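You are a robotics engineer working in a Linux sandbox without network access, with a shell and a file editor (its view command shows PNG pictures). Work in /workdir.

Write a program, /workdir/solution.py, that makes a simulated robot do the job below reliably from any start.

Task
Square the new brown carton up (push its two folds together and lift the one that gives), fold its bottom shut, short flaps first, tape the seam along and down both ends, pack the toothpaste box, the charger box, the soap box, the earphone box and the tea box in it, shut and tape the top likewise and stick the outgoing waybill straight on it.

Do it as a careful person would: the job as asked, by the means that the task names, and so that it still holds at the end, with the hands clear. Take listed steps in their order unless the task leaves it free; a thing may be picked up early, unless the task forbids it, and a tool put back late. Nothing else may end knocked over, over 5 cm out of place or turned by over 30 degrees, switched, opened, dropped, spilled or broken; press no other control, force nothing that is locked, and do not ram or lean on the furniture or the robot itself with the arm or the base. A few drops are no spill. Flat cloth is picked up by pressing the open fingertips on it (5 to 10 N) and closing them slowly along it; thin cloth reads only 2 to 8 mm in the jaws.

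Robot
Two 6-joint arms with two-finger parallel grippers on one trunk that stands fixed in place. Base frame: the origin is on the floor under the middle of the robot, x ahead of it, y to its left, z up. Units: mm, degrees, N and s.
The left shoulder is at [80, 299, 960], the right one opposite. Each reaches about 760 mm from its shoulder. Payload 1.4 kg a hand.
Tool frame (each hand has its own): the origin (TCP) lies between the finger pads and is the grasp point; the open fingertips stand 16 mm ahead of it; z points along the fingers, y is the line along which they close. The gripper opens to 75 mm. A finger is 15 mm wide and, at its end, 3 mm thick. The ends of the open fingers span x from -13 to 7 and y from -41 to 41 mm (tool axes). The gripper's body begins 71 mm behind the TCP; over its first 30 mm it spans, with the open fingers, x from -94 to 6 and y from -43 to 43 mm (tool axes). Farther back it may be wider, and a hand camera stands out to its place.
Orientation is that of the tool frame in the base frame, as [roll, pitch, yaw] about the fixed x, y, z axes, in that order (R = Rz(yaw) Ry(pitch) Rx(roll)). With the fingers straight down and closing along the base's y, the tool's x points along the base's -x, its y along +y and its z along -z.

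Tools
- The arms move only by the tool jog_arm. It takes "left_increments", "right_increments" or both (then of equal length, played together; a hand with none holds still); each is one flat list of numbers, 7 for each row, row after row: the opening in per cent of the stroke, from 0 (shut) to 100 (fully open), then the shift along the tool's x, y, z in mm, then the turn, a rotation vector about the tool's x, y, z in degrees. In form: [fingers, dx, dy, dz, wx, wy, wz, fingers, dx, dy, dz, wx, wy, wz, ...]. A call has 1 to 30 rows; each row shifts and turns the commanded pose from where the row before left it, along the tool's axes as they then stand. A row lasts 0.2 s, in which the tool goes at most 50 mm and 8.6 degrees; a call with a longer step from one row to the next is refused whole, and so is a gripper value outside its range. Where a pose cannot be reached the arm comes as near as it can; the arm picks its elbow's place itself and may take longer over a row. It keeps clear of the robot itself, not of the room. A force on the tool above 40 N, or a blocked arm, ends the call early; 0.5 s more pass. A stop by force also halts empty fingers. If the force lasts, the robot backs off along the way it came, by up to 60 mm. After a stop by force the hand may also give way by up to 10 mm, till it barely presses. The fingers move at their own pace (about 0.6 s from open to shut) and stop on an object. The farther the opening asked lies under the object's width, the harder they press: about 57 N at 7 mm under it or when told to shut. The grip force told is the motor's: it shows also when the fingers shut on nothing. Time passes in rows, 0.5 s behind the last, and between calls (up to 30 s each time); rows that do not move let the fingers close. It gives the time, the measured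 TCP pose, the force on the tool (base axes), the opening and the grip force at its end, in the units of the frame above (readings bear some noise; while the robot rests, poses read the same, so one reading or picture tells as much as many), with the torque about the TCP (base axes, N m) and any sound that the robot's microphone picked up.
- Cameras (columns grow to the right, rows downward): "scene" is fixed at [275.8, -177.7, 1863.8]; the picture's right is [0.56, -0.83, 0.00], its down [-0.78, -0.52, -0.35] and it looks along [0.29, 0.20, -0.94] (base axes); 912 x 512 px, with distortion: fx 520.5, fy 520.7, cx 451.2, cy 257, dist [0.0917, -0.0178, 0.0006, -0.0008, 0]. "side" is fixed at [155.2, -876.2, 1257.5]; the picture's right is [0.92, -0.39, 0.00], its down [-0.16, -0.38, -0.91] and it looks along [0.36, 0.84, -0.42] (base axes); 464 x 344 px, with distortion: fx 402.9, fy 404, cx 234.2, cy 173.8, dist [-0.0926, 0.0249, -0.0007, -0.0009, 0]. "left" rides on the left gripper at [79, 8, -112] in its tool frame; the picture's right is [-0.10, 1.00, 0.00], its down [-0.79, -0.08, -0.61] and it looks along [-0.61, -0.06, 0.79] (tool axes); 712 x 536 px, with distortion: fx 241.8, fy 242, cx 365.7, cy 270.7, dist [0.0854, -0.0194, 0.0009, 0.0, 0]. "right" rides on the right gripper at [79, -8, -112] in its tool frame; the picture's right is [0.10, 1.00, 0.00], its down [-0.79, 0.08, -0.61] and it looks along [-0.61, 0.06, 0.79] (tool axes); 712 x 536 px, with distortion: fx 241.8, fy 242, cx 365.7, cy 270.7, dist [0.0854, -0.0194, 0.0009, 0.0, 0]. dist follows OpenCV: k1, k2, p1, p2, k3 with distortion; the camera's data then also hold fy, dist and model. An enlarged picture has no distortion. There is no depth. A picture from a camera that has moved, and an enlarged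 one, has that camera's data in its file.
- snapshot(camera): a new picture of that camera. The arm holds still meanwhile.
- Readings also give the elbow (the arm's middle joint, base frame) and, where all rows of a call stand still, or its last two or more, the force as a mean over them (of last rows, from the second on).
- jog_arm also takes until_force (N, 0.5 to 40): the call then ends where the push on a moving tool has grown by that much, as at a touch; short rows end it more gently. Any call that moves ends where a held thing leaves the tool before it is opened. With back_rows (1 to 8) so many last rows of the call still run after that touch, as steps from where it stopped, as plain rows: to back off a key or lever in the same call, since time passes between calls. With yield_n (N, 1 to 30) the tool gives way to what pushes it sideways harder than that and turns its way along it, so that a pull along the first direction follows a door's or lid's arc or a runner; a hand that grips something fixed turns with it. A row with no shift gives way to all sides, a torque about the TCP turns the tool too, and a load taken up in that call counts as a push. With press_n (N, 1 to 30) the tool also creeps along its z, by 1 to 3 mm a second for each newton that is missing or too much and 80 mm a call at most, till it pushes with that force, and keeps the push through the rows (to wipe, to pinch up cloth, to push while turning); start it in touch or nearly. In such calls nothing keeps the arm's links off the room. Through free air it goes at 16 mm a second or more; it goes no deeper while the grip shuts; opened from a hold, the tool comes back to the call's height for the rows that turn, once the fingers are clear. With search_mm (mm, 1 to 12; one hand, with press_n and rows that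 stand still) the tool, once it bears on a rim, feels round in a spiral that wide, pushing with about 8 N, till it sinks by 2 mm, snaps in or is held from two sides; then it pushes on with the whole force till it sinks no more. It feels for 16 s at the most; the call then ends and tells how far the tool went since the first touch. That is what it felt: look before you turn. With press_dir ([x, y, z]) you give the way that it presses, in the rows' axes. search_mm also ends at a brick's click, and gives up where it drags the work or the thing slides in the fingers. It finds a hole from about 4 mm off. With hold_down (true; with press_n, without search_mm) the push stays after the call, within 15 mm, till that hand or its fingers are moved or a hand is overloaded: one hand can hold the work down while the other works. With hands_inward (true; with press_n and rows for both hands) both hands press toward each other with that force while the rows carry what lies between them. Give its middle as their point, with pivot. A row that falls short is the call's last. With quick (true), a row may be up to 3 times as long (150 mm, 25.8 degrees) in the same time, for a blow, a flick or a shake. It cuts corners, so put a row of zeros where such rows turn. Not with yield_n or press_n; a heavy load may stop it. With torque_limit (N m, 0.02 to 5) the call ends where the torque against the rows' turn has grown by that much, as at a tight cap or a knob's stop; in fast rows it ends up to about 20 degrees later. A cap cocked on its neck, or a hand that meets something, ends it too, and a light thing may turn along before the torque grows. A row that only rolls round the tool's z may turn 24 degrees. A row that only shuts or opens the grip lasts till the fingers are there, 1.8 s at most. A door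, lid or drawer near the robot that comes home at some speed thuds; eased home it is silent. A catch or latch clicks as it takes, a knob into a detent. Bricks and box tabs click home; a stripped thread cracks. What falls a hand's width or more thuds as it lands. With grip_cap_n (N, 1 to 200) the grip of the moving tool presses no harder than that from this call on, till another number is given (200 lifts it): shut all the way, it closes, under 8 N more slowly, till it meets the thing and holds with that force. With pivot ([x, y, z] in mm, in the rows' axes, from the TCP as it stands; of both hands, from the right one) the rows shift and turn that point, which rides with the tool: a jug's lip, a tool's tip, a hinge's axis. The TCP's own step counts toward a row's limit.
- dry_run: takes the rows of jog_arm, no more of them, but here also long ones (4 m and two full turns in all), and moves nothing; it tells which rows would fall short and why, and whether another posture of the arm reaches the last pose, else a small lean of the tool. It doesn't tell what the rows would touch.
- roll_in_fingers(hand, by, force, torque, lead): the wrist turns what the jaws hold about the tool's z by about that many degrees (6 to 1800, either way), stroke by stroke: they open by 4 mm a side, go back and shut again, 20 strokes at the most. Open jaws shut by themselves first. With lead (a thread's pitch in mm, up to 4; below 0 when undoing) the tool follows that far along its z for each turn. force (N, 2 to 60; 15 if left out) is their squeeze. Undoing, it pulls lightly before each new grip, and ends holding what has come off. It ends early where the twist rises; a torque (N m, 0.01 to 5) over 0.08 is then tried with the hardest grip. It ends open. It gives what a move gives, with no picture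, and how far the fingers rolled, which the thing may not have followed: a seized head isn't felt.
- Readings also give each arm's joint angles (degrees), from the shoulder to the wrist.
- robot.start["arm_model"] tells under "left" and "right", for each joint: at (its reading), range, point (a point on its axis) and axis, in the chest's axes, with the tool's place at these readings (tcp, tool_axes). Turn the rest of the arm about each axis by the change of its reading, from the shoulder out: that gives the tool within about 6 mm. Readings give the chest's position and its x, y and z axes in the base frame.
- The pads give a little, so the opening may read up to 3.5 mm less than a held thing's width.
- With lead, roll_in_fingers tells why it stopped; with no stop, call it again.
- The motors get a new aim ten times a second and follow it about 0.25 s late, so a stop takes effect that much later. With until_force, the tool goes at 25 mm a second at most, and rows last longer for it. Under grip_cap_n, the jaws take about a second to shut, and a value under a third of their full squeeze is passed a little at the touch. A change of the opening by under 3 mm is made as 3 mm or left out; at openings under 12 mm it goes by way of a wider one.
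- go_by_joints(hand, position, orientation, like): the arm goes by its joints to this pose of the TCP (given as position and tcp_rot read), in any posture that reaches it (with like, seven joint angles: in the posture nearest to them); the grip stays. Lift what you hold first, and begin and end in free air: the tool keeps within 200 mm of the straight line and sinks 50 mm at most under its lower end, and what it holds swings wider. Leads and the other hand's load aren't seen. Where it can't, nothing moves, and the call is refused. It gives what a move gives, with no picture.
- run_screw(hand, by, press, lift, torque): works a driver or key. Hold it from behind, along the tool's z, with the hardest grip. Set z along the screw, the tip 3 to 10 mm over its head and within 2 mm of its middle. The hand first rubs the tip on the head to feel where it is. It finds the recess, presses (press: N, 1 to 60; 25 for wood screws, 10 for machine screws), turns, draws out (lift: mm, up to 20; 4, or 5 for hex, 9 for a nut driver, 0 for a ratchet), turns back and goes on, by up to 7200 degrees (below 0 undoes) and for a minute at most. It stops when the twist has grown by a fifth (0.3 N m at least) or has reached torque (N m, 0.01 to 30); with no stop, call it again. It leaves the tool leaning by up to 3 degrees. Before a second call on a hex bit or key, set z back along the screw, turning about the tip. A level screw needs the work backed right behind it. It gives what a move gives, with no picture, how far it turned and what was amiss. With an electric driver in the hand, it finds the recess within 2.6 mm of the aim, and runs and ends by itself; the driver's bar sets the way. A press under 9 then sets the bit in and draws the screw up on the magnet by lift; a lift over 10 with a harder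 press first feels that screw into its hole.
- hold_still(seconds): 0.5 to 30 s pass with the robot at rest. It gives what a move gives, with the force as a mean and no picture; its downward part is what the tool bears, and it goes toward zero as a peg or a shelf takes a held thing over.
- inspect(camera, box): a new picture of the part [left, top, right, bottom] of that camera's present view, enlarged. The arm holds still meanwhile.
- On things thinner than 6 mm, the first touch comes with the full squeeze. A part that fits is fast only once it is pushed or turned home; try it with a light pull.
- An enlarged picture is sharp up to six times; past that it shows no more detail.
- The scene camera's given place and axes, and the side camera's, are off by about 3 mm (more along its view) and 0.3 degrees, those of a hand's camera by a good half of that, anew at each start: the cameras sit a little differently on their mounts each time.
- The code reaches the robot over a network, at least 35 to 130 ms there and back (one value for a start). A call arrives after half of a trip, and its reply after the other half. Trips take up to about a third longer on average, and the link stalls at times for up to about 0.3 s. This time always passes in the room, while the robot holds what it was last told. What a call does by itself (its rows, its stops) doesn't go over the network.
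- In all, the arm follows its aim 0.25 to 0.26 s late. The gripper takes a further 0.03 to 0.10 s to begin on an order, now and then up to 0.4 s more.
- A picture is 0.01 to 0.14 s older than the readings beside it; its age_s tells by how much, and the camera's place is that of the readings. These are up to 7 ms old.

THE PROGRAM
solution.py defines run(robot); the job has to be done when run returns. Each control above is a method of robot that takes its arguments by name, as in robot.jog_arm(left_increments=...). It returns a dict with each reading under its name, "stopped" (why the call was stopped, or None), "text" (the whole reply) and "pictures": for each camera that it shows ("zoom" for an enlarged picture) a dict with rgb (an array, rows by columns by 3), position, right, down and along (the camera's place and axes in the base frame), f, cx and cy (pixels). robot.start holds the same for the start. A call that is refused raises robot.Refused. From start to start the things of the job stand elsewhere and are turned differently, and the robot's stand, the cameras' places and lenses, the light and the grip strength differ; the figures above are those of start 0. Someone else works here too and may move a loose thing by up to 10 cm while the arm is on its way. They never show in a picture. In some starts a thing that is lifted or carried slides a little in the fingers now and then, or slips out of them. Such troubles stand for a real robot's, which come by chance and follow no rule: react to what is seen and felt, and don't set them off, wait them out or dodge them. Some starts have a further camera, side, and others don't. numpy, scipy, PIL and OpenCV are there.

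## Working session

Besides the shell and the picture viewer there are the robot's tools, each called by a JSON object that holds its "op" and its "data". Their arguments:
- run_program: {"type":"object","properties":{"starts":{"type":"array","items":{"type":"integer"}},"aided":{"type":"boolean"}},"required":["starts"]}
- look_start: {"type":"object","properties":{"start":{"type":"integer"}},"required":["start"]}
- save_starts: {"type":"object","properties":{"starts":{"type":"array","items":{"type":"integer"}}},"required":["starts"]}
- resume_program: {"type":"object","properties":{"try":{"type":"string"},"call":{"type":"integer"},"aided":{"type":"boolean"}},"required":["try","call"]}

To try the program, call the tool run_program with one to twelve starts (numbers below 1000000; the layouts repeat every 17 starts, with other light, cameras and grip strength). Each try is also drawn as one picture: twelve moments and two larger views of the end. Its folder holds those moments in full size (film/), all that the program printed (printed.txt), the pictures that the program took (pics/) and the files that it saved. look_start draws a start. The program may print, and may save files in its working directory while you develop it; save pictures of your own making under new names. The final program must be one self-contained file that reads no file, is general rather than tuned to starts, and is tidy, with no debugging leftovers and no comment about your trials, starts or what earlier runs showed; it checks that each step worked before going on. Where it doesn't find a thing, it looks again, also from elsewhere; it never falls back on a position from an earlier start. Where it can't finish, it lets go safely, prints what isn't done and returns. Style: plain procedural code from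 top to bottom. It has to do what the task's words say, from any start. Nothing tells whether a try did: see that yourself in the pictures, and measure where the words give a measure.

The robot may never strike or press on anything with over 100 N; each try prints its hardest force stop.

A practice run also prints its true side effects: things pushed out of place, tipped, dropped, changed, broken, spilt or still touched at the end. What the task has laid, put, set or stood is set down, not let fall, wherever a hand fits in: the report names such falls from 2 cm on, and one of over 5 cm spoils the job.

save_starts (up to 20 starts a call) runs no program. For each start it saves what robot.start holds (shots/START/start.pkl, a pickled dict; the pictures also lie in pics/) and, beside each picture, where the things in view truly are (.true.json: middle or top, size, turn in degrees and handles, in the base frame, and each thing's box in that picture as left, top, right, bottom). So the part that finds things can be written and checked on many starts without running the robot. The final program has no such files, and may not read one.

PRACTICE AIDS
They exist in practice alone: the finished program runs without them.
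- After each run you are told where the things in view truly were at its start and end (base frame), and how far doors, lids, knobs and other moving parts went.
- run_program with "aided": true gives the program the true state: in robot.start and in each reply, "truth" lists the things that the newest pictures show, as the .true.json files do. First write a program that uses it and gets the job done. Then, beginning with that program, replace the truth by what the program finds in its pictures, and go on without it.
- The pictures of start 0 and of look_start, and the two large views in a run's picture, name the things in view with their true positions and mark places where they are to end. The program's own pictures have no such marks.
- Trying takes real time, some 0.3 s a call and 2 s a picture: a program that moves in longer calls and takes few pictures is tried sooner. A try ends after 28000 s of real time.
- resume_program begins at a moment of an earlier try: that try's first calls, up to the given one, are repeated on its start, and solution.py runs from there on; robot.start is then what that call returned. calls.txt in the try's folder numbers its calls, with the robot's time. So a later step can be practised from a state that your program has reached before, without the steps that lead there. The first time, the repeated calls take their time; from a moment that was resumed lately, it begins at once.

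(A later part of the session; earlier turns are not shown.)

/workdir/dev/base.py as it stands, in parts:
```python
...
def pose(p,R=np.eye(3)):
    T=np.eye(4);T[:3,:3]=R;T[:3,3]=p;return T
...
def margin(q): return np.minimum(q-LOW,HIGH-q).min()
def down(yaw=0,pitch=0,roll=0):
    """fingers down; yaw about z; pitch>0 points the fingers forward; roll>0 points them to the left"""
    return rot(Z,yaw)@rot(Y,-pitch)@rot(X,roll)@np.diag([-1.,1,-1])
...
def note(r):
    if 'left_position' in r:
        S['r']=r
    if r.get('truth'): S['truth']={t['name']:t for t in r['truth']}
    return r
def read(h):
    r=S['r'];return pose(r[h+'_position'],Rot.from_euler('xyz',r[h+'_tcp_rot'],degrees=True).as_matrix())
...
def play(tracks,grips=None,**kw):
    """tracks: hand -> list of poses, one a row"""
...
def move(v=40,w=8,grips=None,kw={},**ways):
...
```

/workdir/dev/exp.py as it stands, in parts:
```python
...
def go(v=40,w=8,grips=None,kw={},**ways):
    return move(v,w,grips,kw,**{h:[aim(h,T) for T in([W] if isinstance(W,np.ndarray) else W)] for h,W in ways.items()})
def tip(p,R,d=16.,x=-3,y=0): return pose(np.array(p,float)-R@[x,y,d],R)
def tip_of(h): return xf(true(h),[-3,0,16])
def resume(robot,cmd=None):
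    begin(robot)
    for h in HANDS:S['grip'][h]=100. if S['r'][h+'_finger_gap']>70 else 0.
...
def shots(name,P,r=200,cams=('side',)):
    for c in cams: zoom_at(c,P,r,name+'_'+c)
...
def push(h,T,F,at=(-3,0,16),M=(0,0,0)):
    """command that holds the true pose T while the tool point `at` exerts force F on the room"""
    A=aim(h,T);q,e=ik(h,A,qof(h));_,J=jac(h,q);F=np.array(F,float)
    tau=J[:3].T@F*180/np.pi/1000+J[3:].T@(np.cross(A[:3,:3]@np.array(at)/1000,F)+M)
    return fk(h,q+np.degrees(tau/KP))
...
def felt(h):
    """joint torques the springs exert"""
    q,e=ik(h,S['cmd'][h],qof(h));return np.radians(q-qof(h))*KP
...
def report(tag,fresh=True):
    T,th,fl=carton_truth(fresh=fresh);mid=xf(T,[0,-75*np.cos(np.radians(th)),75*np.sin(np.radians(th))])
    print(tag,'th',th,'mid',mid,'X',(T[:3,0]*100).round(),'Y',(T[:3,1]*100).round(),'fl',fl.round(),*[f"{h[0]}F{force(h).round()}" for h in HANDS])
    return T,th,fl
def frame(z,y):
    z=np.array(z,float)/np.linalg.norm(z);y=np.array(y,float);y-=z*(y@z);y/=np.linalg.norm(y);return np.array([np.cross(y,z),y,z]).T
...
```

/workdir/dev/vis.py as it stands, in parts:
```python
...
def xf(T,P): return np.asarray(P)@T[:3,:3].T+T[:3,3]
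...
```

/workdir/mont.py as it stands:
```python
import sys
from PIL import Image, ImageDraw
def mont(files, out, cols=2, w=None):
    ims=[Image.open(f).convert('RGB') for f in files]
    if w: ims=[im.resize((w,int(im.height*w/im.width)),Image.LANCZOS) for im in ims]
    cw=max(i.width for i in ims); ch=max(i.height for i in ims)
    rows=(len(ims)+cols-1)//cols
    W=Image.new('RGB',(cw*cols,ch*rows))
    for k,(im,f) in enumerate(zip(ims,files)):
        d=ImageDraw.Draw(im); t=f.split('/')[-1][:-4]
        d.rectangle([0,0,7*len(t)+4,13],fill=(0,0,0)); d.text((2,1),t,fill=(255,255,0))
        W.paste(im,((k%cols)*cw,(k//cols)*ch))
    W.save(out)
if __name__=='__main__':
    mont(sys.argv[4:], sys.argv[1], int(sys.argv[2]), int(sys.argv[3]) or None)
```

{"op": "resume_program", "data": {"try": "012_start16", "call": 22, "aided": true}}

```text
start 16: the program ran to its end; ended at 84 s after 43 calls; force stops 0; side effects: none; picture: runs/020_start16/film.png
truly, at the start (base frame, mm): new brown carton middle [500.0, 110.0, 752.0], turned -90.0 degrees; toothpaste box middle [378.0, 442.0, 767.0], turned -103.0 degrees; new brown carton inside top [455.0, 110.0, 828.0], turned -90.0 degrees; charger box middle [420.0, 312.0, 767.0], turned 28.0 degrees; soap box middle [568.0, 400.0, 765.0], turned 120.0 degrees; earphone box middle [683.0, 219.0, 764.0], turned 124.0 degrees; tea box middle [666.0, 398.0, 770.0], turned -55.0 degrees; outgoing waybill middle [490.0, -405.0, 825.0], turned -90.0 degrees; new brown carton back bottom flap middle [411.0, -40.0, 761.0], turned to 0.0 degrees (shut 90.0, open 0.0); new brown carton left bottom flap middle [415.0, 145.0, 758.0], turned to 0.0 degrees (shut 90.0, open 0.0); new brown carton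 right bottom flap middle [415.0, -75.0, 754.0], turned to -0.0 degrees (shut 90.0, open 0.0); new brown carton front bottom flap middle [411.0, 110.0, 752.0], turned to 0.0 degrees (shut 90.0, open 0.0); new brown carton left wall middle [500.0, 145.0, 758.0], turned to 2.0 degrees (shut 90.0, open 0.0); new brown carton back wall middle [500.0, -40.0, 761.0], turned to 178.0 degrees (shut 90.0, open 0.0); new brown carton right wall middle [500.0, -75.0, 754.0], turned to 2.0 degrees (shut 90.0, open 0.0); door lever middle [189.0, 572.0, 1021.0], turned to -0.0 degrees (shut 0.0, open 40.0)
truly, at the end (base frame, mm): new brown carton middle [502.0, 132.0, 752.0], turned -92.0 degrees; toothpaste box middle [378.0, 442.0, 767.0], turned -103.0 degrees; new brown carton inside top [457.0, 133.0, 828.0], turned -92.0 degrees; charger box middle [420.0, 312.0, 767.0], turned 28.0 degrees; soap box middle [568.0, 400.0, 765.0], turned 120.0 degrees; earphone box middle [683.0, 219.0, 764.0], turned 124.0 degrees; tea box middle [666.0, 398.0, 770.0], turned -55.0 degrees; outgoing waybill middle [490.0, -405.0, 825.0], turned -90.0 degrees; new brown carton back wall middle [498.0, -3.0, 821.0], turned to 154.3 degrees (shut 90.0, open 0.0); new brown carton back bottom flap middle [409.0, 0.0, 821.0], turned to 0.0 degrees (shut 90.0, open 0.0); new brown carton back top flap middle [586.0, -6.0, 821.0], turned to 0.0 degrees (shut 90.0, open 0.0); new brown carton right wall middle [496.0, -46.0, 785.0], turned to 25.7 degrees (shut 90.0, open 0.0); new brown carton right bottom flap middle [411.0, -44.0, 784.0], turned to -0.0 degrees (shut 90.0, open 0.0); new brown carton right top flap middle [581.0, -49.0, 784.0], turned to -0.0 degrees (shut 90.0, open 0.0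); new brown carton left bottom flap middle [418.0, 178.0, 788.0], turned to 0.0 degrees (shut 90.0, open 0.0); new brown carton left wall middle [503.0, 175.0, 788.0], turned to 25.7 degrees (shut 90.0, open 0.0)
truly, parts that move: new brown carton back bottom flap turns from 90 (shut) to 0 (open) degrees: 0 at the start, 0 to 0 on the way, 0 at the end; new brown carton left bottom flap turns from 90 (shut) to 0 (open) degrees: 0 at the start, 0 to 0 on the way, 0 at the end; new brown carton right bottom flap turns from 90 (shut) to 0 (open) degrees: -0 at the start, -0 to -0 on the way, -0 at the end; new brown carton front bottom flap turns from 90 (shut) to 0 (open) degrees: 0 at the start, 0 to 0.2 on the way, 0.2 at the end; new brown carton left wall turns from 90 (shut) to 0 (open) degrees: 2 at the start, 2 to 54.4 on the way, 25.7 at the end; new brown carton back wall turns from 90 (shut) to 0 (open) degrees: 178 at the start, 125.6 to 178 on the way, 154.3 at the end; new brown carton right wall turns from 90 (shut) to 0 (open) degrees: 2 at the start, 2 to 54.4 on the way, 25.7 at the end; door lever turns from 0 (shut) to 40 (open) degrees: -0 at the start, -0 to -0 on the way, -0 at the end
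rest th 41.8 mid [501.3  51.7 803.5] X [100.  -2.  -0.] Y [  2. 100.   0.] fl [ 0. nan  0. -0. nan nan  0. -0.] lF[-0.  0.  1.] rF[ 4.  2. -1.]
cmd60 th 40.7 mid [501.   44.1 802.7] X [100.  -1.   0.] Y [  1. 100.  -0.] fl [nan  0.  0. -0. nan  0.  0. nan] lF[0. 1. 2.] rF[-8. -3. -2.]
cmd80 th 40.7 mid [501.   44.1 802.5] X [100.  -1.  -0.] Y [  1. 100.   0.] fl [nan  0.  0. -0. nan  0.  0. nan] lF[0. 0. 3.] rF[-6. -4. -2.]
cmd97 th 40.7 mid [501.   44.1 802.5] X [100.  -1.  -0.] Y [  1. 100.   0.] fl [nan  0.  0. -0. nan  0.  0. nan] lF[1. 0. 2.] rF[-9. -6. -2.]
left away th 40.7 mid [500.8  44.  802.4] X [100.  -1.  -0.] Y [  1. 100.   0.] fl [ 0.  0. nan -0. nan  0. nan -0.] lF[4. 2. 2.] rF[-5. -2. -1.]
cmd115 th 40.7 mid [500.9  44.  802.5] X [100.  -1.  -0.] Y [  1. 100.   0.] fl [nan  0.  0. -0. nan  0. nan -0.] lF[ 3.  1. -0.] rF[-5. -4. -1.]
cmd130 th 39.9 mid [501.   45.4 801.8] X [100.  -1.  -0.] Y [  1. 100.  -0.] fl [ 0.  0.  0. nan nan  0.  0. nan] lF[4. 1. 0.] rF[ 1.  0. -0.]
IK short right [492.3  92.  872.6] 1.4 [37.7 74.  13.8 68.  83.  36.6]
IK short right [492.4  98.9 865.6] 2.7 [38.2 74.9 13.8 66.7 83.2 37.2]
IK short right [492.5 105.3 858.2] 3.8 [38.7 75.8 13.8 65.4 83.5 37.7]
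IK short right [492.7 111.2 850.3] 4.8 [39.2 76.8 13.8 64.1 83.7 38.2]
cmd145 th 26.1 mid [499.9  64.9 787. ] X [100.  -3.   0.] Y [  3. 100.  -0.] fl [ 0.  0.  0. nan  0.  0.  0. nan] lF[ 2.  1. -1.] rF[-9. -9. -0.]
back130 th 25.7 mid [499.6  64.6 786.5] X [100.  -3.   0.] Y [  3. 100.  -0.] fl [ 0.  0.  0. nan nan  0.  0. nan] lF[2. 1. 0.] rF[-7. -5. -2.]
back115 th 25.7 mid [499.6  64.5 786.4] X [100.  -3.  -0.] Y [  3. 100.   0.] fl [nan  0.  0. -0. nan  0. nan -0.] lF[2. 1. 0.] rF[8. 5. 2.]
back100 th 25.7 mid [499.6  64.5 786.4] X [100.  -3.  -0.] Y [  3. 100.   0.] fl [nan  0.  0. -0. nan  0. nan -0.] lF[2. 0. 0.] rF[8. 6. 2.]
back90 th 25.7 mid [499.6  64.5 786.4] X [100.  -3.  -0.] Y [  3. 100.   0.] fl [nan  0.  0. -0. nan  0. nan -0.] lF[3. 0. 0.] rF[-7. -3. -3.]
later th 25.7 mid [499.6  64.5 786.4] X [100.  -3.  -0.] Y [  3. 100.   0.] fl [nan  0.  0. -0. nan  0. nan -0.] lF[ 2.  1. -0.] rF[ 3.  2. -0.]
```

```bash
cd /workdir; R=runs/020_start16; ls $R/pics | head -8; python mont.py view/m.png 3 464 $R/a_side.png $(ls $R/pics/*side.png | sed -n 2,3p)
```

```text
031_scene.json
031_scene.png
032_side.json
032_side.png
035_side.json
035_side.png
036_zoom.json
036_zoom.png
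```

View /workdir/view/m.png

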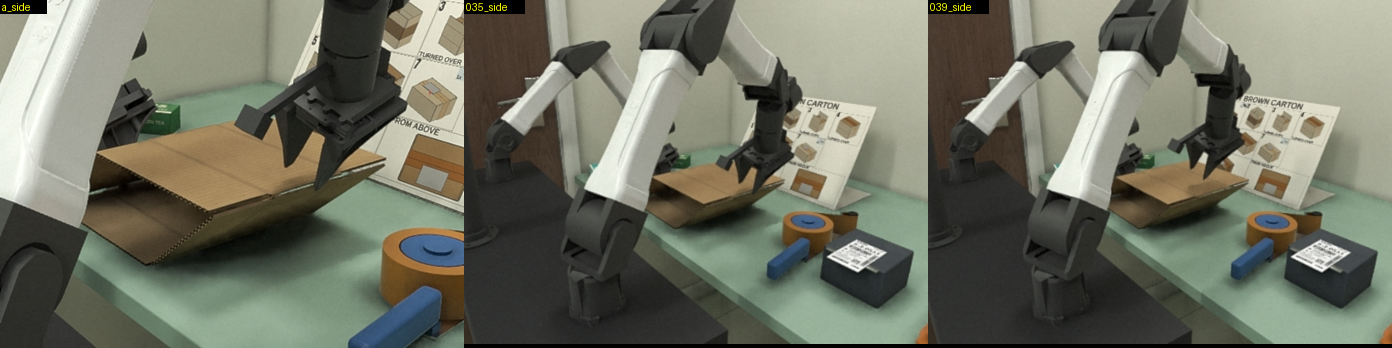

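```bash
cd /workdir; cat > solution.py <<'E'
import sys; sys.path.insert(0,'/workdir/dev')
from exp import *
def run(robot):
    resume(robot)
    T,th,fl=report('rest')
    RV=down(0,28,22)
    def vee(th,F=(0,0,0),up=0,out=0):
        t=np.radians(th);K=xf(T,[-10,-113-150*np.cos(t),150*np.sin(t)+3.5])
        return push('right',tip(K+[0,-out,up-15],RV,y=-20),F)
    RL=down(0,15,-35)
    move(right=vee(th,up=50,out=12),grips={'right':53})
    move(v=10,right=vee(th,out=12),left=push('left',tip([490,220,746],RL),[0,-3,0]))
    for t,F in((45,(0,4,-2)),(60,(0,4,-2)),(80,(0,3,-4)),(97,(0,3,-7))):
        move(v=10,right=vee(t,F));report('cmd%d'%t)
    shots('a',[500,0,830],200,('side',))
    go(v=20,left=[tip([470,260,790],RL),tip([330,300,900],down(0,15,-10))]);report('left away')
    last=97
    for top in(115,130,145):
        move(v=10,right=[vee(t,(0,0,-3)) for t in np.linspace(last,top,5)]);report('cmd%d'%top)
        last=top
    shots('b',[500,150,830],200,('side',))
    for t in(130,115,100):
        move(v=10,right=vee(t,up=5));report('back%d'%t)
    move(v=10,right=vee(100,up=40));report('up')
    note(robot.hold_still(seconds=20));report('later')
E
```

```text
(no output)
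```

{"op": "resume_program", "data": {"try": "012_start16", "call": 22, "aided": true}}

```text
start 16: the program ran to its end; ended at 85 s after 46 calls; force stops 0; side effects: none; picture: runs/021_start16/film.png
truly, at the start (base frame, mm): new brown carton middle [500.0, 110.0, 752.0], turned -90.0 degrees; toothpaste box middle [378.0, 442.0, 767.0], turned -103.0 degrees; new brown carton inside top [455.0, 110.0, 828.0], turned -90.0 degrees; charger box middle [420.0, 312.0, 767.0], turned 28.0 degrees; soap box middle [568.0, 400.0, 765.0], turned 120.0 degrees; earphone box middle [683.0, 219.0, 764.0], turned 124.0 degrees; tea box middle [666.0, 398.0, 770.0], turned -55.0 degrees; outgoing waybill middle [490.0, -405.0, 825.0], turned -90.0 degrees; new brown carton back bottom flap middle [411.0, -40.0, 761.0], turned to 0.0 degrees (shut 90.0, open 0.0); new brown carton left bottom flap middle [415.0, 145.0, 758.0], turned to 0.0 degrees (shut 90.0, open 0.0); new brown carton right bottom flap middle [415.0, -75.0, 754.0], turned to -0.0 degrees (shut 90.0, open 0.0); new brown carton front bottom flap middle [411.0, 110.0, 752.0], turned to 0.0 degrees (shut 90.0, open 0.0); new brown carton left wall middle [500.0, 145.0, 758.0], turned to 2.0 degrees (shut 90.0, open 0.0); new brown carton back wall middle [500.0, -40.0, 761.0], turned to 178.0 degrees (shut 90.0, open 0.0); new brown carton right wall middle [500.0, -75.0, 754.0], turned to 2.0 degrees (shut 90.0, open 0.0); door lever middle [189.0, 572.0, 1021.0], turned to -0.0 degrees (shut 0.0, open 40.0)
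truly, at the end (base frame, mm): new brown carton middle [509.0, 123.0, 752.0], turned -91.0 degrees; toothpaste box middle [378.0, 442.0, 767.0], turned -103.0 degrees; new brown carton inside top [464.0, 124.0, 828.0], turned -91.0 degrees; charger box middle [420.0, 312.0, 767.0], turned 28.0 degrees; soap box middle [568.0, 400.0, 765.0], turned 120.0 degrees; earphone box middle [683.0, 219.0, 764.0], turned 124.0 degrees; tea box middle [666.0, 398.0, 770.0], turned -55.0 degrees; outgoing waybill middle [490.0, -405.0, 825.0], turned -90.0 degrees; new brown carton back wall middle [509.0, 110.0, 905.0], turned to 95.4 degrees (shut 90.0, open 0.0); new brown carton back bottom flap middle [420.0, 111.0, 905.0], turned to 0.0 degrees (shut 90.0, open 0.0); new brown carton right wall middle [507.0, 5.0, 828.0], turned to 84.6 degrees (shut 90.0, open 0.0); new brown carton right bottom flap middle [422.0, 6.0, 828.0], turned to -0.0 degrees (shut 90.0, open 0.0); new brown carton back top flap middle [597.0, 108.0, 905.0], turned to 0.0 degrees (shut 90.0, open 0.0); new brown carton left bottom flap middle [425.0, 229.0, 829.0], turned to 0.2 degrees (shut 90.0, open 0.0); new brown carton right top flap middle [592.0, 3.0, 828.0], turned to -0.0 degrees (shut 90.0, open 0.0); new brown carton left wall middle [510.0, 228.0, 829.0], turned to 84.6 degrees (shut 90.0, open 0.0)
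truly, parts that move: new brown carton back bottom flap turns from 90 (shut) to 0 (open) degrees: 0 at the start, 0 to 0 on the way, 0 at the end; new brown carton left bottom flap turns from 90 (shut) to 0 (open) degrees: 0 at the start, 0 to 0.2 on the way, 0.2 at the end; new brown carton right bottom flap turns from 90 (shut) to 0 (open) degrees: -0 at the start, -0 to -0 on the way, -0 at the end; new brown carton front bottom flap turns from 90 (shut) to 0 (open) degrees: 0 at the start, 0 to 0.2 on the way, 0.2 at the end; new brown carton left wall turns from 90 (shut) to 0 (open) degrees: 2 at the start, 2 to 99.2 on the way, 84.6 at the end; new brown carton back wall turns from 90 (shut) to 0 (open) degrees: 178 at the start, 45 to 178 on the way, 95.4 at the end; new brown carton right wall turns from 90 (shut) to 0 (open) degrees: 2 at the start, 2 to 135 on the way, 84.6 at the end; door lever turns from 0 (shut) to 40 (open) degrees: -0 at the start, -0 to -0 on the way, -0 at the end
rest th 41.8 mid [501.3  51.7 803.5] X [100.  -2.  -0.] Y [  2. 100.   0.] fl [ 0. nan  0. -0. nan nan  0. -0.] lF[-0.  0.  1.] rF[ 4.  2. -1.]
cmd45 th 45.6 mid [501.5  51.4 807.5] X [100.  -1.   0.] Y [  1. 100.   0.] fl [nan  0.  0. -0. nan nan  0. -0.] lF[0. 2. 2.] rF[-4. -4.  1.]
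cmd60 th 65.0 mid [502.3  71.1 822.1] X [100.  -1.   0.] Y [  1. 100.   0.] fl [ 0.  0.  0. -0. nan nan  0. -0.] lF[-0.  2.  4.] rF[-4. -4. -1.]
cmd80 th 82.1 mid [501.9  91.9 828.9] X [100.  -1.   0.] Y [  1. 100.   1.] fl [ 0.  0.  0. -0. nan nan  0. nan] lF[1. 1. 3.] rF[-6. -6.  1.]
cmd97 th 99.2 mid [502.3 113.4 829. ] X [100.  -1.   0.] Y [  1. 100.   1.] fl [ 0.  0.  0. -0. nan nan  0. -0.] lF[0. 2. 2.] rF[-2. -3.  4.]
left away th 98.7 mid [501.9 113.8 827.9] X [100.  -1.   0.] Y [  1. 100.  -0.] fl [ 0.  0.  0. -0. nan  0. nan -0.] lF[4. 1. 0.] rF[-3. -4.  4.]
cmd115 th 115.2 mid [502.2 134.8 821.4] X [100.  -1.  -0.] Y [  1. 100.   0.] fl [ 0.  0.  0. -0.  0.  0. nan -0.] lF[ 4.  1. -0.] rF[-6. -6.  0.]
cmd130 th 132.3 mid [502.4 153.6 808.9] X [100.  -1.  -0.] Y [  1. 100.   0.] fl [ 0.  0.  0. -0. nan  0. nan -0.] lF[3. 1. 0.] rF[-4. -4.  1.]
cmd145 th 135.0 mid [512.5 178.5 806.4] X [100.  -1.  -0.] Y [  1. 100.  -0.] fl [ 0.  0.  0. -0. nan  0. nan -0.] lF[2. 1. 0.] rF[-7. -8.  5.]
back130 th 128.8 mid [509.7 170.  811.9] X [100.  -1.  -0.] Y [  1. 100.  -0.] fl [ 0.  0.  0. -0. nan  0. nan -0.] lF[ 2. -0. -0.] rF[3. 2. 0.]
back115 th 114.4 mid [509.4 154.1 822. ] X [100.  -1.  -0.] Y [  1. 100.  -0.] fl [ 0.  0.  0. -0. nan  0. nan -0.] lF[2. 1. 1.] rF[5. 5. 1.]
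back100 th 98.7 mid [509.1 134.6 827.9] X [100.  -1.  -0.] Y [  1. 100.   0.] fl [ 0.  0.  0. -0. nan  0. nan -0.] lF[3. 1. 0.] rF[6. 5. 1.]
up th 85.1 mid [508.6 117.2 828.5] X [100.  -1.  -0.] Y [  1. 100.   0.] fl [nan  0.  0. -0. nan  0. nan -0.] lF[2. 1. 0.] rF[-0.  0. -3.]
later th 84.6 mid [508.6 116.4 828.5] X [100.  -1.  -0.] Y [  1. 100.   0.] fl [nan  0.  0. -0. nan  0. nan -0.] lF[2. 1. 0.] rF[ 0.  1. -2.]
```

```bash
cd /workdir
cat > an9.py <<'E'
import sys; sys.path.insert(0,'dev')
from exp import *
def grasp(h,half,gam,psi,flip):
    s=SIDE[h]
    z=np.array([0,-s*np.cos(np.radians(gam)),-np.sin(np.radians(gam))])
    R=rot(Y,psi)@frame(z,flip*X)
    return tip([0,s*half,0],R)
def score(h,c,half,gam,psi,flip,turn,z0,z1,zm,n=7):
    q=None;m=1e9;qs=[]
    for t in np.linspace(0,1,n):
        z=z0+(z1-z0)*t+(zm-(z0+z1)/2)*np.sin(np.pi*t)
        T=pose([*c,z],rot(Y,turn*(t-0.5)))@grasp(h,half,gam,psi,flip)
        if q is None:
            q,e=min((ik(h,T,[0,30,100,a,j5,j6],25) for a in (-20,50) for j5 in (40,140) for j6 in(-80,80)),key=lambda r:r[1]-0.01*margin(r[0]))
        else: q,e=ik(h,T,q,25)
        m=min(m,margin(q) if e<1 else -e);qs.append(q)
        if m<-30:break
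    return m,qs
if __name__=='__main__':
  for name,half,turn,z in (('tip1',113,90,(828,876,905)),('flip long',79,180,(865,815,910))):
    for c in ((380,0),(450,0),(500,40)):
        best=[]
        for gam in (0,15,30,40):
            for psi in (-60,-40,-20,0,20,45,90):
                for flip in (1,-1):
                    m,qs=score('left',c,half,gam,psi,flip,turn,*z)
                    best.append((round(m),gam,psi,flip,qs[0],qs[-1]))
        best.sort(key=lambda b:-b[0])
        print(name,c)
        for b in best[:4]:print('  ',*b)
E
time python an9.py
```

```text
tip1 (380, 0)
   13 15 0 -1 [  0.1  48.8 135.  -48.9  15.   90.1] [  0.1  49.5 105.8  69.5  15.   90.2]
   12 15 -20 -1 [  0.1  54.2 136.8 -76.1  15.   90.1] [  0.1  43.6 113.1  48.2  15.   90.2]
   11 15 0 1 [  4.8  33.  152.8 -60.9  18.7 -79.4] [  3.2  47.5  90.   77.5  12.9 -79.7]
   9 30 0 -1 [  1.8  38.6 145.6 -51.2  31.3  92.4] [ 1.4 48.9 95.6 78.8 29.  92. ]
tip1 (450, 0)
   19 30 -20 -1 [  1.5  50.2 132.3 -68.5  31.3  91.2] [ 1.2 51.4 83.3 68.3 29.5 92.2]
   14 40 -20 -1 [  3.8  46.  139.8 -72.6  43.5  92.4] [ 2.8 50.8 77.4 73.6 38.9 94.1]
   13 15 -20 -1 [  0.   57.1 119.5 -61.7  15.   90.1] [ 0.  54.  90.7 60.2 15.  90.2]
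   11 15 -20 1 [  4.   46.9 140.1 -77.   18.7 -84.8] [  2.9  48.6  80.6  65.3  14.  -79.1]
tip1 (500, 40)
   8 15 -40 -1 [ -5.2  65.4 104.8 -72.6   9.8  87.3] [-5.1 62.7 71.9 68.3 16.3 71.4]
   4 30 -40 -1 [ -4.7  61.6 118.4 -84.2  25.4  89.1] [-4.  54.3 75.4 62.1 30.6 82.1]
   -4 15 -20 -1 [ -5.2  59.7 103.6 -36.3  10.5  77.7] [-5.1 69.3 61.3 88.  17.8 74.7]
   -5 30 -20 -1 [ -4.6  52.6 118.7 -52.3  25.9  85.5] [-3.9 66.3 55.  88.  31.8 83.4]
flip long (380, 0)
   -30 0 45 1 [  7.6  43.3 146.4 -88.    7.5 -48.6] [  7.6  43.3 146.4 -88.    7.5 -48.6]
   -32 40 45 1 [ 26.6   5.3 156.7 -40.8  61.2 -68.8] [ 14.2  51.3  62.4  88.   31.3 -70.3]
   -35 40 20 1 [ 30.8  31.2 167.1 -88.   69.6 -79.3] [ 30.8  31.2 167.1 -88.   69.6 -79.3]
   -39 15 20 1 [ 13.1  40.  158.1 -88.   27.6 -80.8] [ 13.1  40.  158.1 -88.   27.6 -80.8]
flip long (450, 0)
   -8 0 20 1 [  6.3  50.7 130.4 -88.    6.3 -71.2] [  5.2  72.6 101.6 -84.2   5.2 109.9]
   -14 0 0 1 [  6.3  53.6 130.  -88.    6.3 -92. ] [  5.1  70.  102.7 -82.6   5.1  89.9]
   -17 0 -20 1 [   6.3   56.8  128.2  -88.     6.2 -112.6] [  5.2  66.9 105.1 -82.    5.2  69.9]
   -31 0 45 1 [  6.1  48.3 128.9 -87.1   6.1 -45. ] [  5.2  73.1 103.2 -79.4   5.1 118. ]
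flip long (500, 40)
   -9 0 -60 -1 [ -0.2  64.8  63.1  75.    2.  -83. ] [-0.2 84.4 58.8 88.   2.  68.2]
   -9 0 -40 -1 [ -0.2  71.3  52.9  84.3   2.  -68.5] [-0.2 81.1 64.6 88.   2.  85.8]
   -9 0 -20 -1 [ -0.2  66.9  63.   58.7   2.  -28.7] [ -0.2  77.8  69.   88.    2.  104.6]
   -9 0 0 1 [ -0.2  54.6 118.1 -72.7   2.  -99.9] [ -0.2  78.1  55.9  58.2   2.  -12.2]
real	0m17.144s
user	0m17.070s
sys	0m0.093s
```

```bash
cd /workdir; cat >> dev/exp.py <<'E'
def side_grasp(h,half,gam,psi,flip,off=(0,0,0)):
    s=SIDE[h];z=np.array([0,-s*np.cos(np.radians(gam)),-np.sin(np.radians(gam))])
    return tip(np.array([0,s*half,0])+off,rot(Y,psi)@frame(z,flip*s*X))
def jmove(grips=None,rate=6,**goal):
    """joint-space move to poses (or joint vectors)"""
    qs={};q0={}
    for h,T in goal.items():
        q0[h]=ik(h,S['cmd'][h],qof(h))[0];qs[h]=T
    n=int(max(np.abs(qs[h]-q0[h]).max() for h in goal)/rate*1.6)+1
    return play({h:[fk(h,q0[h]+(qs[h]-q0[h])*(i+1)/n) for i in range(n)] for h in goal},grips)
def solve(h,T,seeds=None):
    seeds=seeds or [[0,30,100,a,j5,j6] for a in (-20,50) for j5 in (40,140) for j6 in(-80,80)]
    q,e=min((ik(h,T,s) for s in seeds),key=lambda r:r[1]-0.01*margin(r[0]))
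    if e>1:print('solve short',h,e,q)
    return q
E
cat > solution.py <<'E'
import sys; sys.path.insert(0,'/workdir/dev')
from exp import *
def mid_frame():
    T,th,fl=report('now');return T@pose([0,-75*np.cos(np.radians(th)),75*np.sin(np.radians(th))])
def run(robot):
    resume(robot);S['grip']['right']=53
    go(right=tip([380,-150,980],down(0,28,22)))
    RL=down(0,20,-35)
    go(left=[tip([480,265,860],RL),tip([505,260,790],RL)])
    go(v=10,left=tip([505,140,790],RL));go(left=tip([480,200,930],RL))
    M=mid_frame()
    G={h:side_grasp(h,113.5,30,-65,-1,(0,0,15)) for h in HANDS}
    away=lambda h,d:pose([0,SIDE[h]*d,0])
    jmove({'left':100,'right':100},**{h:solve(h,pose([0,0,90])@M@away(h,35)@G[h]) for h in HANDS})
    go(v=20,**{h:M@away(h,25)@G[h] for h in HANDS})
    def hold(M,F=9): return {h:push(h,M@G[h],-SIDE[h]*F*M[:3,1]) for h in HANDS}
    move(v=8,**hold(M,2));move(v=8,**hold(M));report('squeezed')
    shots('a',[480,30,850],260,('side','scene'))
    yaw=np.degrees(np.arctan2(M[1,0],M[0,0]));ways={h:[] for h in HANDS}
    for t in np.linspace(0,1,10)[1:]:
        a=np.radians(90*t);p=M[:3,3]*(1-t)+np.array([440,0,0])*t
        p[2]=750+78.5*np.cos(a)+126*np.sin(a)+12*min(1,6*(1-t))
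        for h,T in hold(pose(p,rot(Z,yaw*(1-t))@rot(Y,90*t))).items():ways[h].append(T)
    move(v=15,w=4,**{h:w[:5] for h,w in ways.items()});report('half')
    move(v=15,w=4,**{h:w[5:] for h,w in ways.items()});report('up')
    shots('b',[440,0,870],260,('side','scene'))
    E=pose([440,0,874],rot(Y,90))
    move(v=8,**hold(E));go(v=10,**{h:E@away(h,30)@G[h] for h in HANDS});report('stood')
    shots('c',[440,0,870],260,('side','scene'))
E
tail -3 runs/021_start16/calls.txt; grep -n hold runs/021_start16/calls.txt
```

```text
66 84.4 s hold_still
67 84.5 s snapshot
68 84.5 s snapshot
20:20 29.7 s hold_still
22:22 38.0 s hold_still
66:66 84.4 s hold_still
```

{"op": "resume_program", "data": {"try": "021_start16", "call": 66, "aided": true}}

```text
start 16: the program ran to its end; ended at 113 s after 30 calls; force stops 0; side effects: send carton left top is still touched; picture: runs/022_start16/film.png
truly, at the start (base frame, mm): new brown carton middle [500.0, 110.0, 752.0], turned -90.0 degrees; toothpaste box middle [378.0, 442.0, 767.0], turned -103.0 degrees; new brown carton inside top [455.0, 110.0, 828.0], turned -90.0 degrees; charger box middle [420.0, 312.0, 767.0], turned 28.0 degrees; soap box middle [568.0, 400.0, 765.0], turned 120.0 degrees; earphone box middle [683.0, 219.0, 764.0], turned 124.0 degrees; tea box middle [666.0, 398.0, 770.0], turned -55.0 degrees; outgoing waybill middle [490.0, -405.0, 825.0], turned -90.0 degrees; new brown carton back bottom flap middle [411.0, -40.0, 761.0], turned to 0.0 degrees (shut 90.0, open 0.0); new brown carton left bottom flap middle [415.0, 145.0, 758.0], turned to 0.0 degrees (shut 90.0, open 0.0); new brown carton right bottom flap middle [415.0, -75.0, 754.0], turned to -0.0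 degrees (shut 90.0, open 0.0); new brown carton front bottom flap middle [411.0, 110.0, 752.0], turned to 0.0 degrees (shut 90.0, open 0.0); new brown carton left wall middle [500.0, 145.0, 758.0], turned to 2.0 degrees (shut 90.0, open 0.0); new brown carton back wall middle [500.0, -40.0, 761.0], turned to 178.0 degrees (shut 90.0, open 0.0); new brown carton right wall middle [500.0, -75.0, 754.0], turned to 2.0 degrees (shut 90.0, open 0.0); door lever middle [189.0, 572.0, 1021.0], turned to -0.0 degrees (shut 0.0, open 40.0)
truly, at the end (base frame, mm): new brown carton middle [416.0, 114.0, 752.0], turned -74.0 degrees; toothpaste box middle [378.0, 442.0, 767.0], turned -103.0 degrees; new brown carton inside top [373.0, 102.0, 829.0], turned -74.0 degrees; charger box middle [420.0, 312.0, 767.0], turned 28.0 degrees; soap box middle [568.0, 400.0, 765.0], turned 120.0 degrees; earphone box middle [683.0, 219.0, 764.0], turned 124.0 degrees; tea box middle [666.0, 398.0, 770.0], turned -55.0 degrees; outgoing waybill middle [490.0, -405.0, 825.0], turned -90.0 degrees; new brown carton left top flap middle [482.0, 195.0, 809.0], turned to 0.0 degrees (shut 90.0, open 0.0); new brown carton left wall middle [400.0, 172.0, 810.0], turned to 46.5 degrees (shut 90.0, open 0.0); new brown carton right wall middle [460.0, -43.0, 807.0], turned to 46.5 degrees (shut 90.0, open 0.0); new brown carton back top flap middle [530.0, 39.0, 863.0], turned to 1.6 degrees (shut 90.0, open 0.0); new brown carton back wall middle [444.0, 15.0, 865.0], turned to 133.5 degrees (shut 90.0, open 0.0); new brown carton right bottom flap middle [378.0, -65.0, 807.0], turned to -0.0 degrees (shut 90.0, open 0.0); new brown carton front top flap middle [502.0, 138.0, 752.0], turned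 to 1.0 degrees (shut 90.0, open 0.0); new brown carton left bottom flap middle [319.0, 149.0, 810.0], turned to 0.2 degrees (shut 90.0, open 0.0)
truly, parts that move: new brown carton back bottom flap turns from 90 (shut) to 0 (open) degrees: 0 at the start, 0 to 0 on the way, 0 at the end; new brown carton left bottom flap turns from 90 (shut) to 0 (open) degrees: 0 at the start, 0 to 0.2 on the way, 0.2 at the end; new brown carton right bottom flap turns from 90 (shut) to 0 (open) degrees: -0 at the start, -0 to -0 on the way, -0 at the end; new brown carton front bottom flap turns from 90 (shut) to 0 (open) degrees: 0 at the start, 0 to 0.2 on the way, 0.2 at the end; new brown carton left wall turns from 90 (shut) to 0 (open) degrees: 2 at the start, 2 to 99.2 on the way, 46.5 at the end; new brown carton back wall turns from 90 (shut) to 0 (open) degrees: 178 at the start, 45 to 178 on the way, 133.5 at the end; new brown carton right wall turns from 90 (shut) to 0 (open) degrees: 2 at the start, 2 to 135 on the way, 46.5 at the end; door lever turns from 0 (shut) to 40 (open) degrees: -0 at the start, -0 to -0 on the way, -0 at the end
now th 77.0 mid [513.2  22.  826.7] X [100.   8.  -0.] Y [ -8. 100.   0.] fl [ 0.  0.  0. -0. nan  0.  0. nan] lF[-1. -1. -3.] rF[3. 1. 1.]
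squeezed th 89.5 mid [515.8  23.6 828.6] X [100.   7.   0.] Y [ -7. 100.   0.] fl [nan  0.  0. -0. nan nan  0. -0.] lF[-1. 10. -1.] rF[  5. -11.   2.]
half th 68.7 mid [430.5  65.6 823.5] X [98. 20.  0.] Y [-20.  98.  -0.] fl [nan  0. nan -0. nan  0.  0. -0.] lF[-6. -2.  1.] rF[-3.  0. -1.]
up th 46.1 mid [428.9  54.7 807.9] X [97. 25. -0.] Y [-25.  97.   0.] fl [nan  0. nan -0. nan  2.  0. -0.] lF[-6. -2.  1.] rF[-7.  2.  2.]
stood th 46.5 mid [430.3  64.7 808.3] X [96. 27. -0.] Y [-27.  96.   0.] fl [nan nan  0. -0.  1.  2.  0. nan] lF[-1. -1.  2.] rF[-4.  2.  1.]
```

```bash
cd /workdir; R=runs/022_start16; python mont.py view/m.png 3 520 $R/a_side.png $R/b_side.png $R/c_side.png $R/a_scene.png $R/b_scene.png $R/c_scene.png
```

```text
(no output)
```

View /workdir/view/m.png

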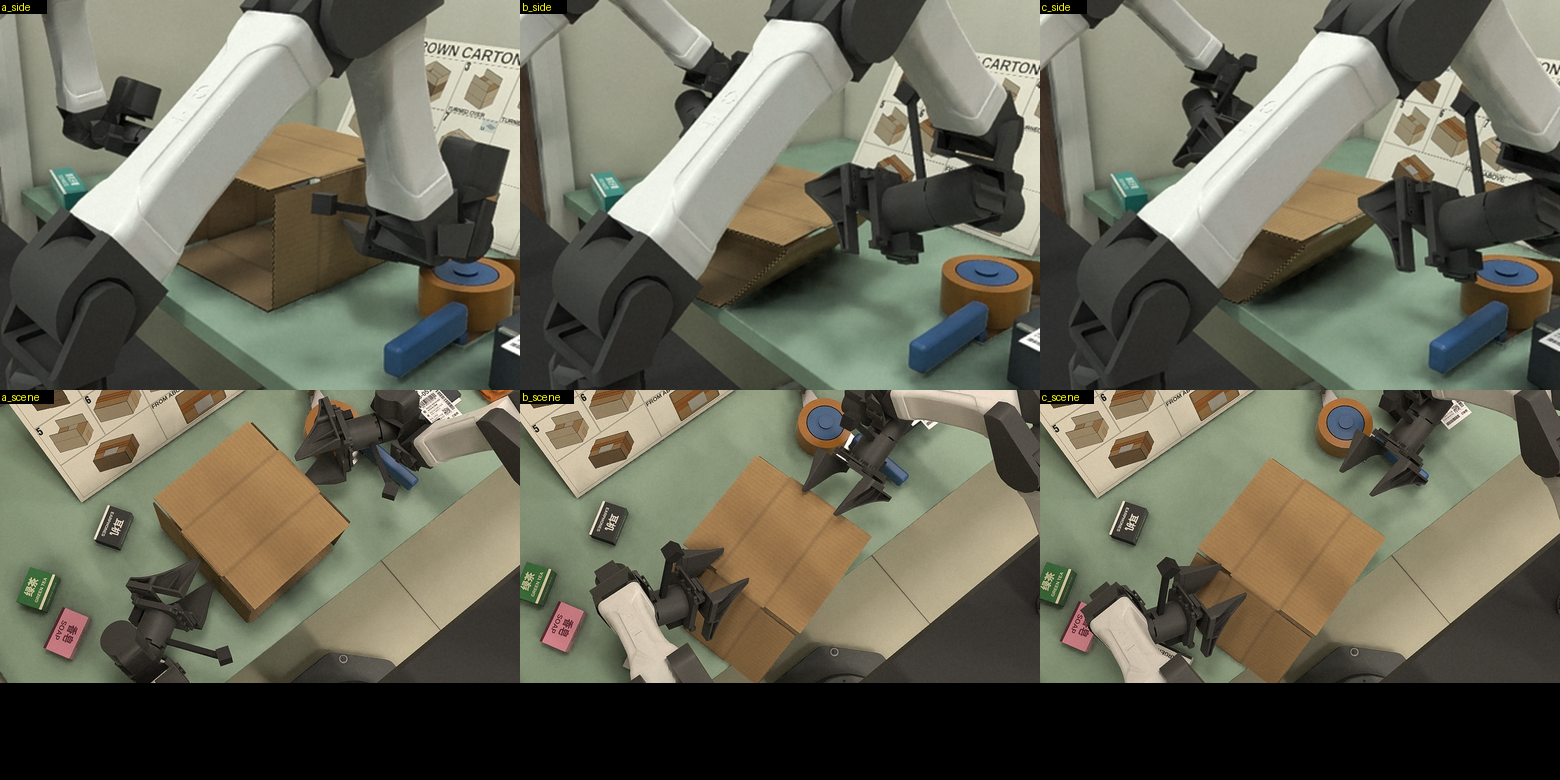

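```bash
cd /workdir; tail -32 runs/022_start16/calls.txt | tr '\n' ';'; python - <<'E'
s=open('/workdir/solution.py').read()
a=s.index("    go(right=tip([380");b=s.index("    M=mid_frame()")
s=s[:a]+s[b:]
s=s.replace("resume(robot);S['grip']['right']=53","resume(robot)")
a=s.index("    move(v=15,w=4,**{h:w[:5]")
s=s[:a]+"""    for i in range(4):
        move(v=15,w=4,**{h:w[i] for h,w in ways.items()});report('s%d'%i);print(*[f"{tip_of(h)} {qof(h)} {felt(h)}" for h in HANDS],sep='\\n')
        shots('s%d'%i,[480,30,850],260,('side','scene'))
"""
open('/workdir/solution.py','w').write(s)
E
```

```text
65 63.9 s snapshot;66 84.4 s hold_still;67 86.2 s jog_arm;68 87.9 s jog_arm;69 90.9 s jog_arm;70 92.3 s jog_arm;71 92.3 s snapshot;72 92.4 s snapshot;73 97.8 s jog_arm;74 99.6 s jog_arm;75 101.0 s jog_arm;76 102.1 s jog_arm;77 102.2 s snapshot;78 102.2 s snapshot;79 102.3 s snapshot;80 102.4 s inspect;81 102.5 s snapshot;82 102.6 s inspect;83 106.5 s jog_arm;84 106.6 s snapshot;85 106.6 s snapshot;86 109.6 s jog_arm;87 109.7 s snapshot;88 109.7 s snapshot;89 109.8 s inspect;90 110.0 s inspect;91 111.1 s jog_arm;92 112.8 s jog_arm;93 112.9 s snapshot;94 112.9 s snapshot;95 113.0 s inspect;96 113.1 s inspect;
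```

{"op": "resume_program", "data": {"try": "022_start16", "call": 70, "aided": true}}

```text
start 16: the program ran to its end; ended at 110 s after 32 calls; force stops 0; side effects: send carton left is still touched; send carton left bottom is still touched; send carton right bottom is still touched; picture: runs/023_start16/film.png
truly, at the start (base frame, mm): new brown carton middle [500.0, 110.0, 752.0], turned -90.0 degrees; toothpaste box middle [378.0, 442.0, 767.0], turned -103.0 degrees; new brown carton inside top [455.0, 110.0, 828.0], turned -90.0 degrees; charger box middle [420.0, 312.0, 767.0], turned 28.0 degrees; soap box middle [568.0, 400.0, 765.0], turned 120.0 degrees; earphone box middle [683.0, 219.0, 764.0], turned 124.0 degrees; tea box middle [666.0, 398.0, 770.0], turned -55.0 degrees; outgoing waybill middle [490.0, -405.0, 825.0], turned -90.0 degrees; new brown carton back bottom flap middle [411.0, -40.0, 761.0], turned to 0.0 degrees (shut 90.0, open 0.0); new brown carton left bottom flap middle [415.0, 145.0, 758.0], turned to 0.0 degrees (shut 90.0, open 0.0); new brown carton right bottom flap middle [415.0, -75.0, 754.0], turned to -0.0 degrees (shut 90.0, open 0.0); new brown carton front bottom flap middle [411.0, 110.0, 752.0], turned to 0.0 degrees (shut 90.0, open 0.0); new brown carton left wall middle [500.0, 145.0, 758.0], turned to 2.0 degrees (shut 90.0, open 0.0); new brown carton back wall middle [500.0, -40.0, 761.0], turned to 178.0 degrees (shut 90.0, open 0.0); new brown carton right wall middle [500.0, -75.0, 754.0], turned to 2.0 degrees (shut 90.0, open 0.0); door lever middle [189.0, 572.0, 1021.0], turned to -0.0 degrees (shut 0.0, open 40.0)
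truly, at the end (base frame, mm): new brown carton middle [488.0, 8.0, 811.0], turned -91.0 degrees; toothpaste box middle [378.0, 442.0, 767.0], turned -103.0 degrees; new brown carton inside top [443.0, -33.0, 876.0], turned -91.0 degrees; charger box middle [420.0, 312.0, 767.0], turned 28.0 degrees; soap box middle [568.0, 400.0, 765.0], turned 120.0 degrees; earphone box middle [683.0, 219.0, 764.0], turned 124.0 degrees; tea box middle [666.0, 398.0, 770.0], turned -55.0 degrees; outgoing waybill middle [490.0, -405.0, 825.0], turned -90.0 degrees; new brown carton left wall middle [490.0, 105.0, 947.0], turned to 125.9 degrees (shut 90.0, open 0.0); new brown carton left bottom flap middle [405.0, 106.0, 947.0], turned to 0.2 degrees (shut 90.0, open 0.0); new brown carton right wall middle [486.0, -83.0, 828.0], turned to 125.9 degrees (shut 90.0, open 0.0); new brown carton left top flap middle [575.0, 103.0, 947.0], turned to 0.0 degrees (shut 90.0, open 0.0); new brown carton right bottom flap middle [401.0, -82.0, 828.0], turned to -0.0 degrees (shut 90.0, open 0.0); new brown carton back wall middle [488.0, 14.0, 964.0], turned to 54.1 degrees (shut 90.0, open 0.0); new brown carton back bottom flap middle [400.0, 15.0, 964.0], turned to 0.0 degrees (shut 90.0, open 0.0); new brown carton right top flap middle [571.0, -85.0, 828.0], turned to -0.0 degrees (shut 90.0, open 0.0)
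truly, parts that move: new brown carton back bottom flap turns from 90 (shut) to 0 (open) degrees: 0 at the start, 0 to 0 on the way, 0 at the end; new brown carton left bottom flap turns from 90 (shut) to 0 (open) degrees: 0 at the start, 0 to 0.2 on the way, 0.2 at the end; new brown carton right bottom flap turns from 90 (shut) to 0 (open) degrees: -0 at the start, -0 to -0 on the way, -0 at the end; new brown carton front bottom flap turns from 90 (shut) to 0 (open) degrees: 0 at the start, 0 to 0.2 on the way, 0.2 at the end; new brown carton left wall turns from 90 (shut) to 0 (open) degrees: 2 at the start, 2 to 125.9 on the way, 125.9 at the end; new brown carton back wall turns from 90 (shut) to 0 (open) degrees: 178 at the start, 54.1 to 178 on the way, 54.1 at the end; new brown carton right wall turns from 90 (shut) to 0 (open) degrees: 2 at the start, 2 to 125.9 on the way, 125.9 at the end; door lever turns from 0 (shut) to 40 (open) degrees: -0 at the start, -0 to -0 on the way, -0 at the end
now th 77.0 mid [513.3  22.  826.8] X [100.   8.   0.] Y [ -8. 100.   0.] fl [nan  0.  0. -0. nan  0.  0. nan] lF[-0.  0. -2.] rF[2. 1. 2.]
squeezed th 76.4 mid [515.3  20.5 826.5] X [100.   7.   0.] Y [ -7. 100.   0.] fl [nan  0.  0. -0. nan nan  0. -0.] lF[-1. 11.  2.] rF[  2. -12.   8.]
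s0 th 92.9 mid [499.5  15.5 840.3] X [100.   7.  -4.] Y [ -7. 100.   6.] fl [nan  0.  0. -0. nan nan  0. -0.] lF[ 3. 10. -5.] rF[ 5. -8. -2.]
[495.  129.6 876. ] [ -0.9  39.6 122.5 -38.1  31.1  93.9] [ 3.4 -0.5 -0.9  0.2 -0.3 -0. ]
[519.1 -98.9 878.4] [  2.2  45.3 110.8 -34.5  27.3  88.5] [ 5.2 -0.7 -0.4  0.8 -0.4  0.3]
s1 th 114.2 mid [486.4  14.5 870.5] X [100.   0.   0.] Y [-0. 92. 39.] fl [nan  0.  0. -0. nan nan  0. -0.] lF[ 3.  7. -4.] rF[-1. -6. -2.]
[491.6 126.4 898.2] [ -0.5  34.  119.1 -19.8  30.9  94. ] [ 3.1  0.7 -0.7  0.1 -0.3  0. ]
[499.1 -96.2 877.8] [  2.7  41.3 110.6 -15.8  27.6  89. ] [ 4.2 -1.6 -2.8  0.3 -0.4  0.3]
s2 th 125.7 mid [488.6  12.5 886.5] X [100.  -3.  -0.] Y [ 2. 85. 53.] fl [nan  0.  0. -0. nan nan  0. -0.] lF[ 1.  2. -3.] rF[-2.  0. -2.]
[479.9 111.1 912.5] [  1.3  32.1 114.4  -3.5  29.   94.8] [ 0.9  0.2 -0.9  0.2 -0.1 -0.1]
[480.3 -80.9 899.1] [  4.6  38.3 107.2   1.2  25.6  90.2] [ 1.1 -1.1 -2.7  0.1  0.   0.1]
s3 th 125.9 mid [488.   10.7 887.5] X [100.  -2.  -0.] Y [ 2. 84. 54.] fl [nan  0.  0. -0. nan nan  0. -0.] lF[-0.  1. -4.] rF[-1. -1. -2.]
[474.9 109.3 923.2] [  1.5  31.8 108.3  13.8  28.4  94.2] [ 1.   0.5 -0.3 -0.  -0.1  0. ]
[474.5 -81.5 909.2] [  4.6  37.7 102.5  16.5  25.5  90.3] [ 0.7 -1.3 -2.  -0.   0.   0.2]
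```

```bash
cd /workdir; R=runs/023_start16; python mont.py view/m.png 4 440 $R/s[0-3]_side.png $R/s[0-3]_scene.png
```

```text
(no output)
```

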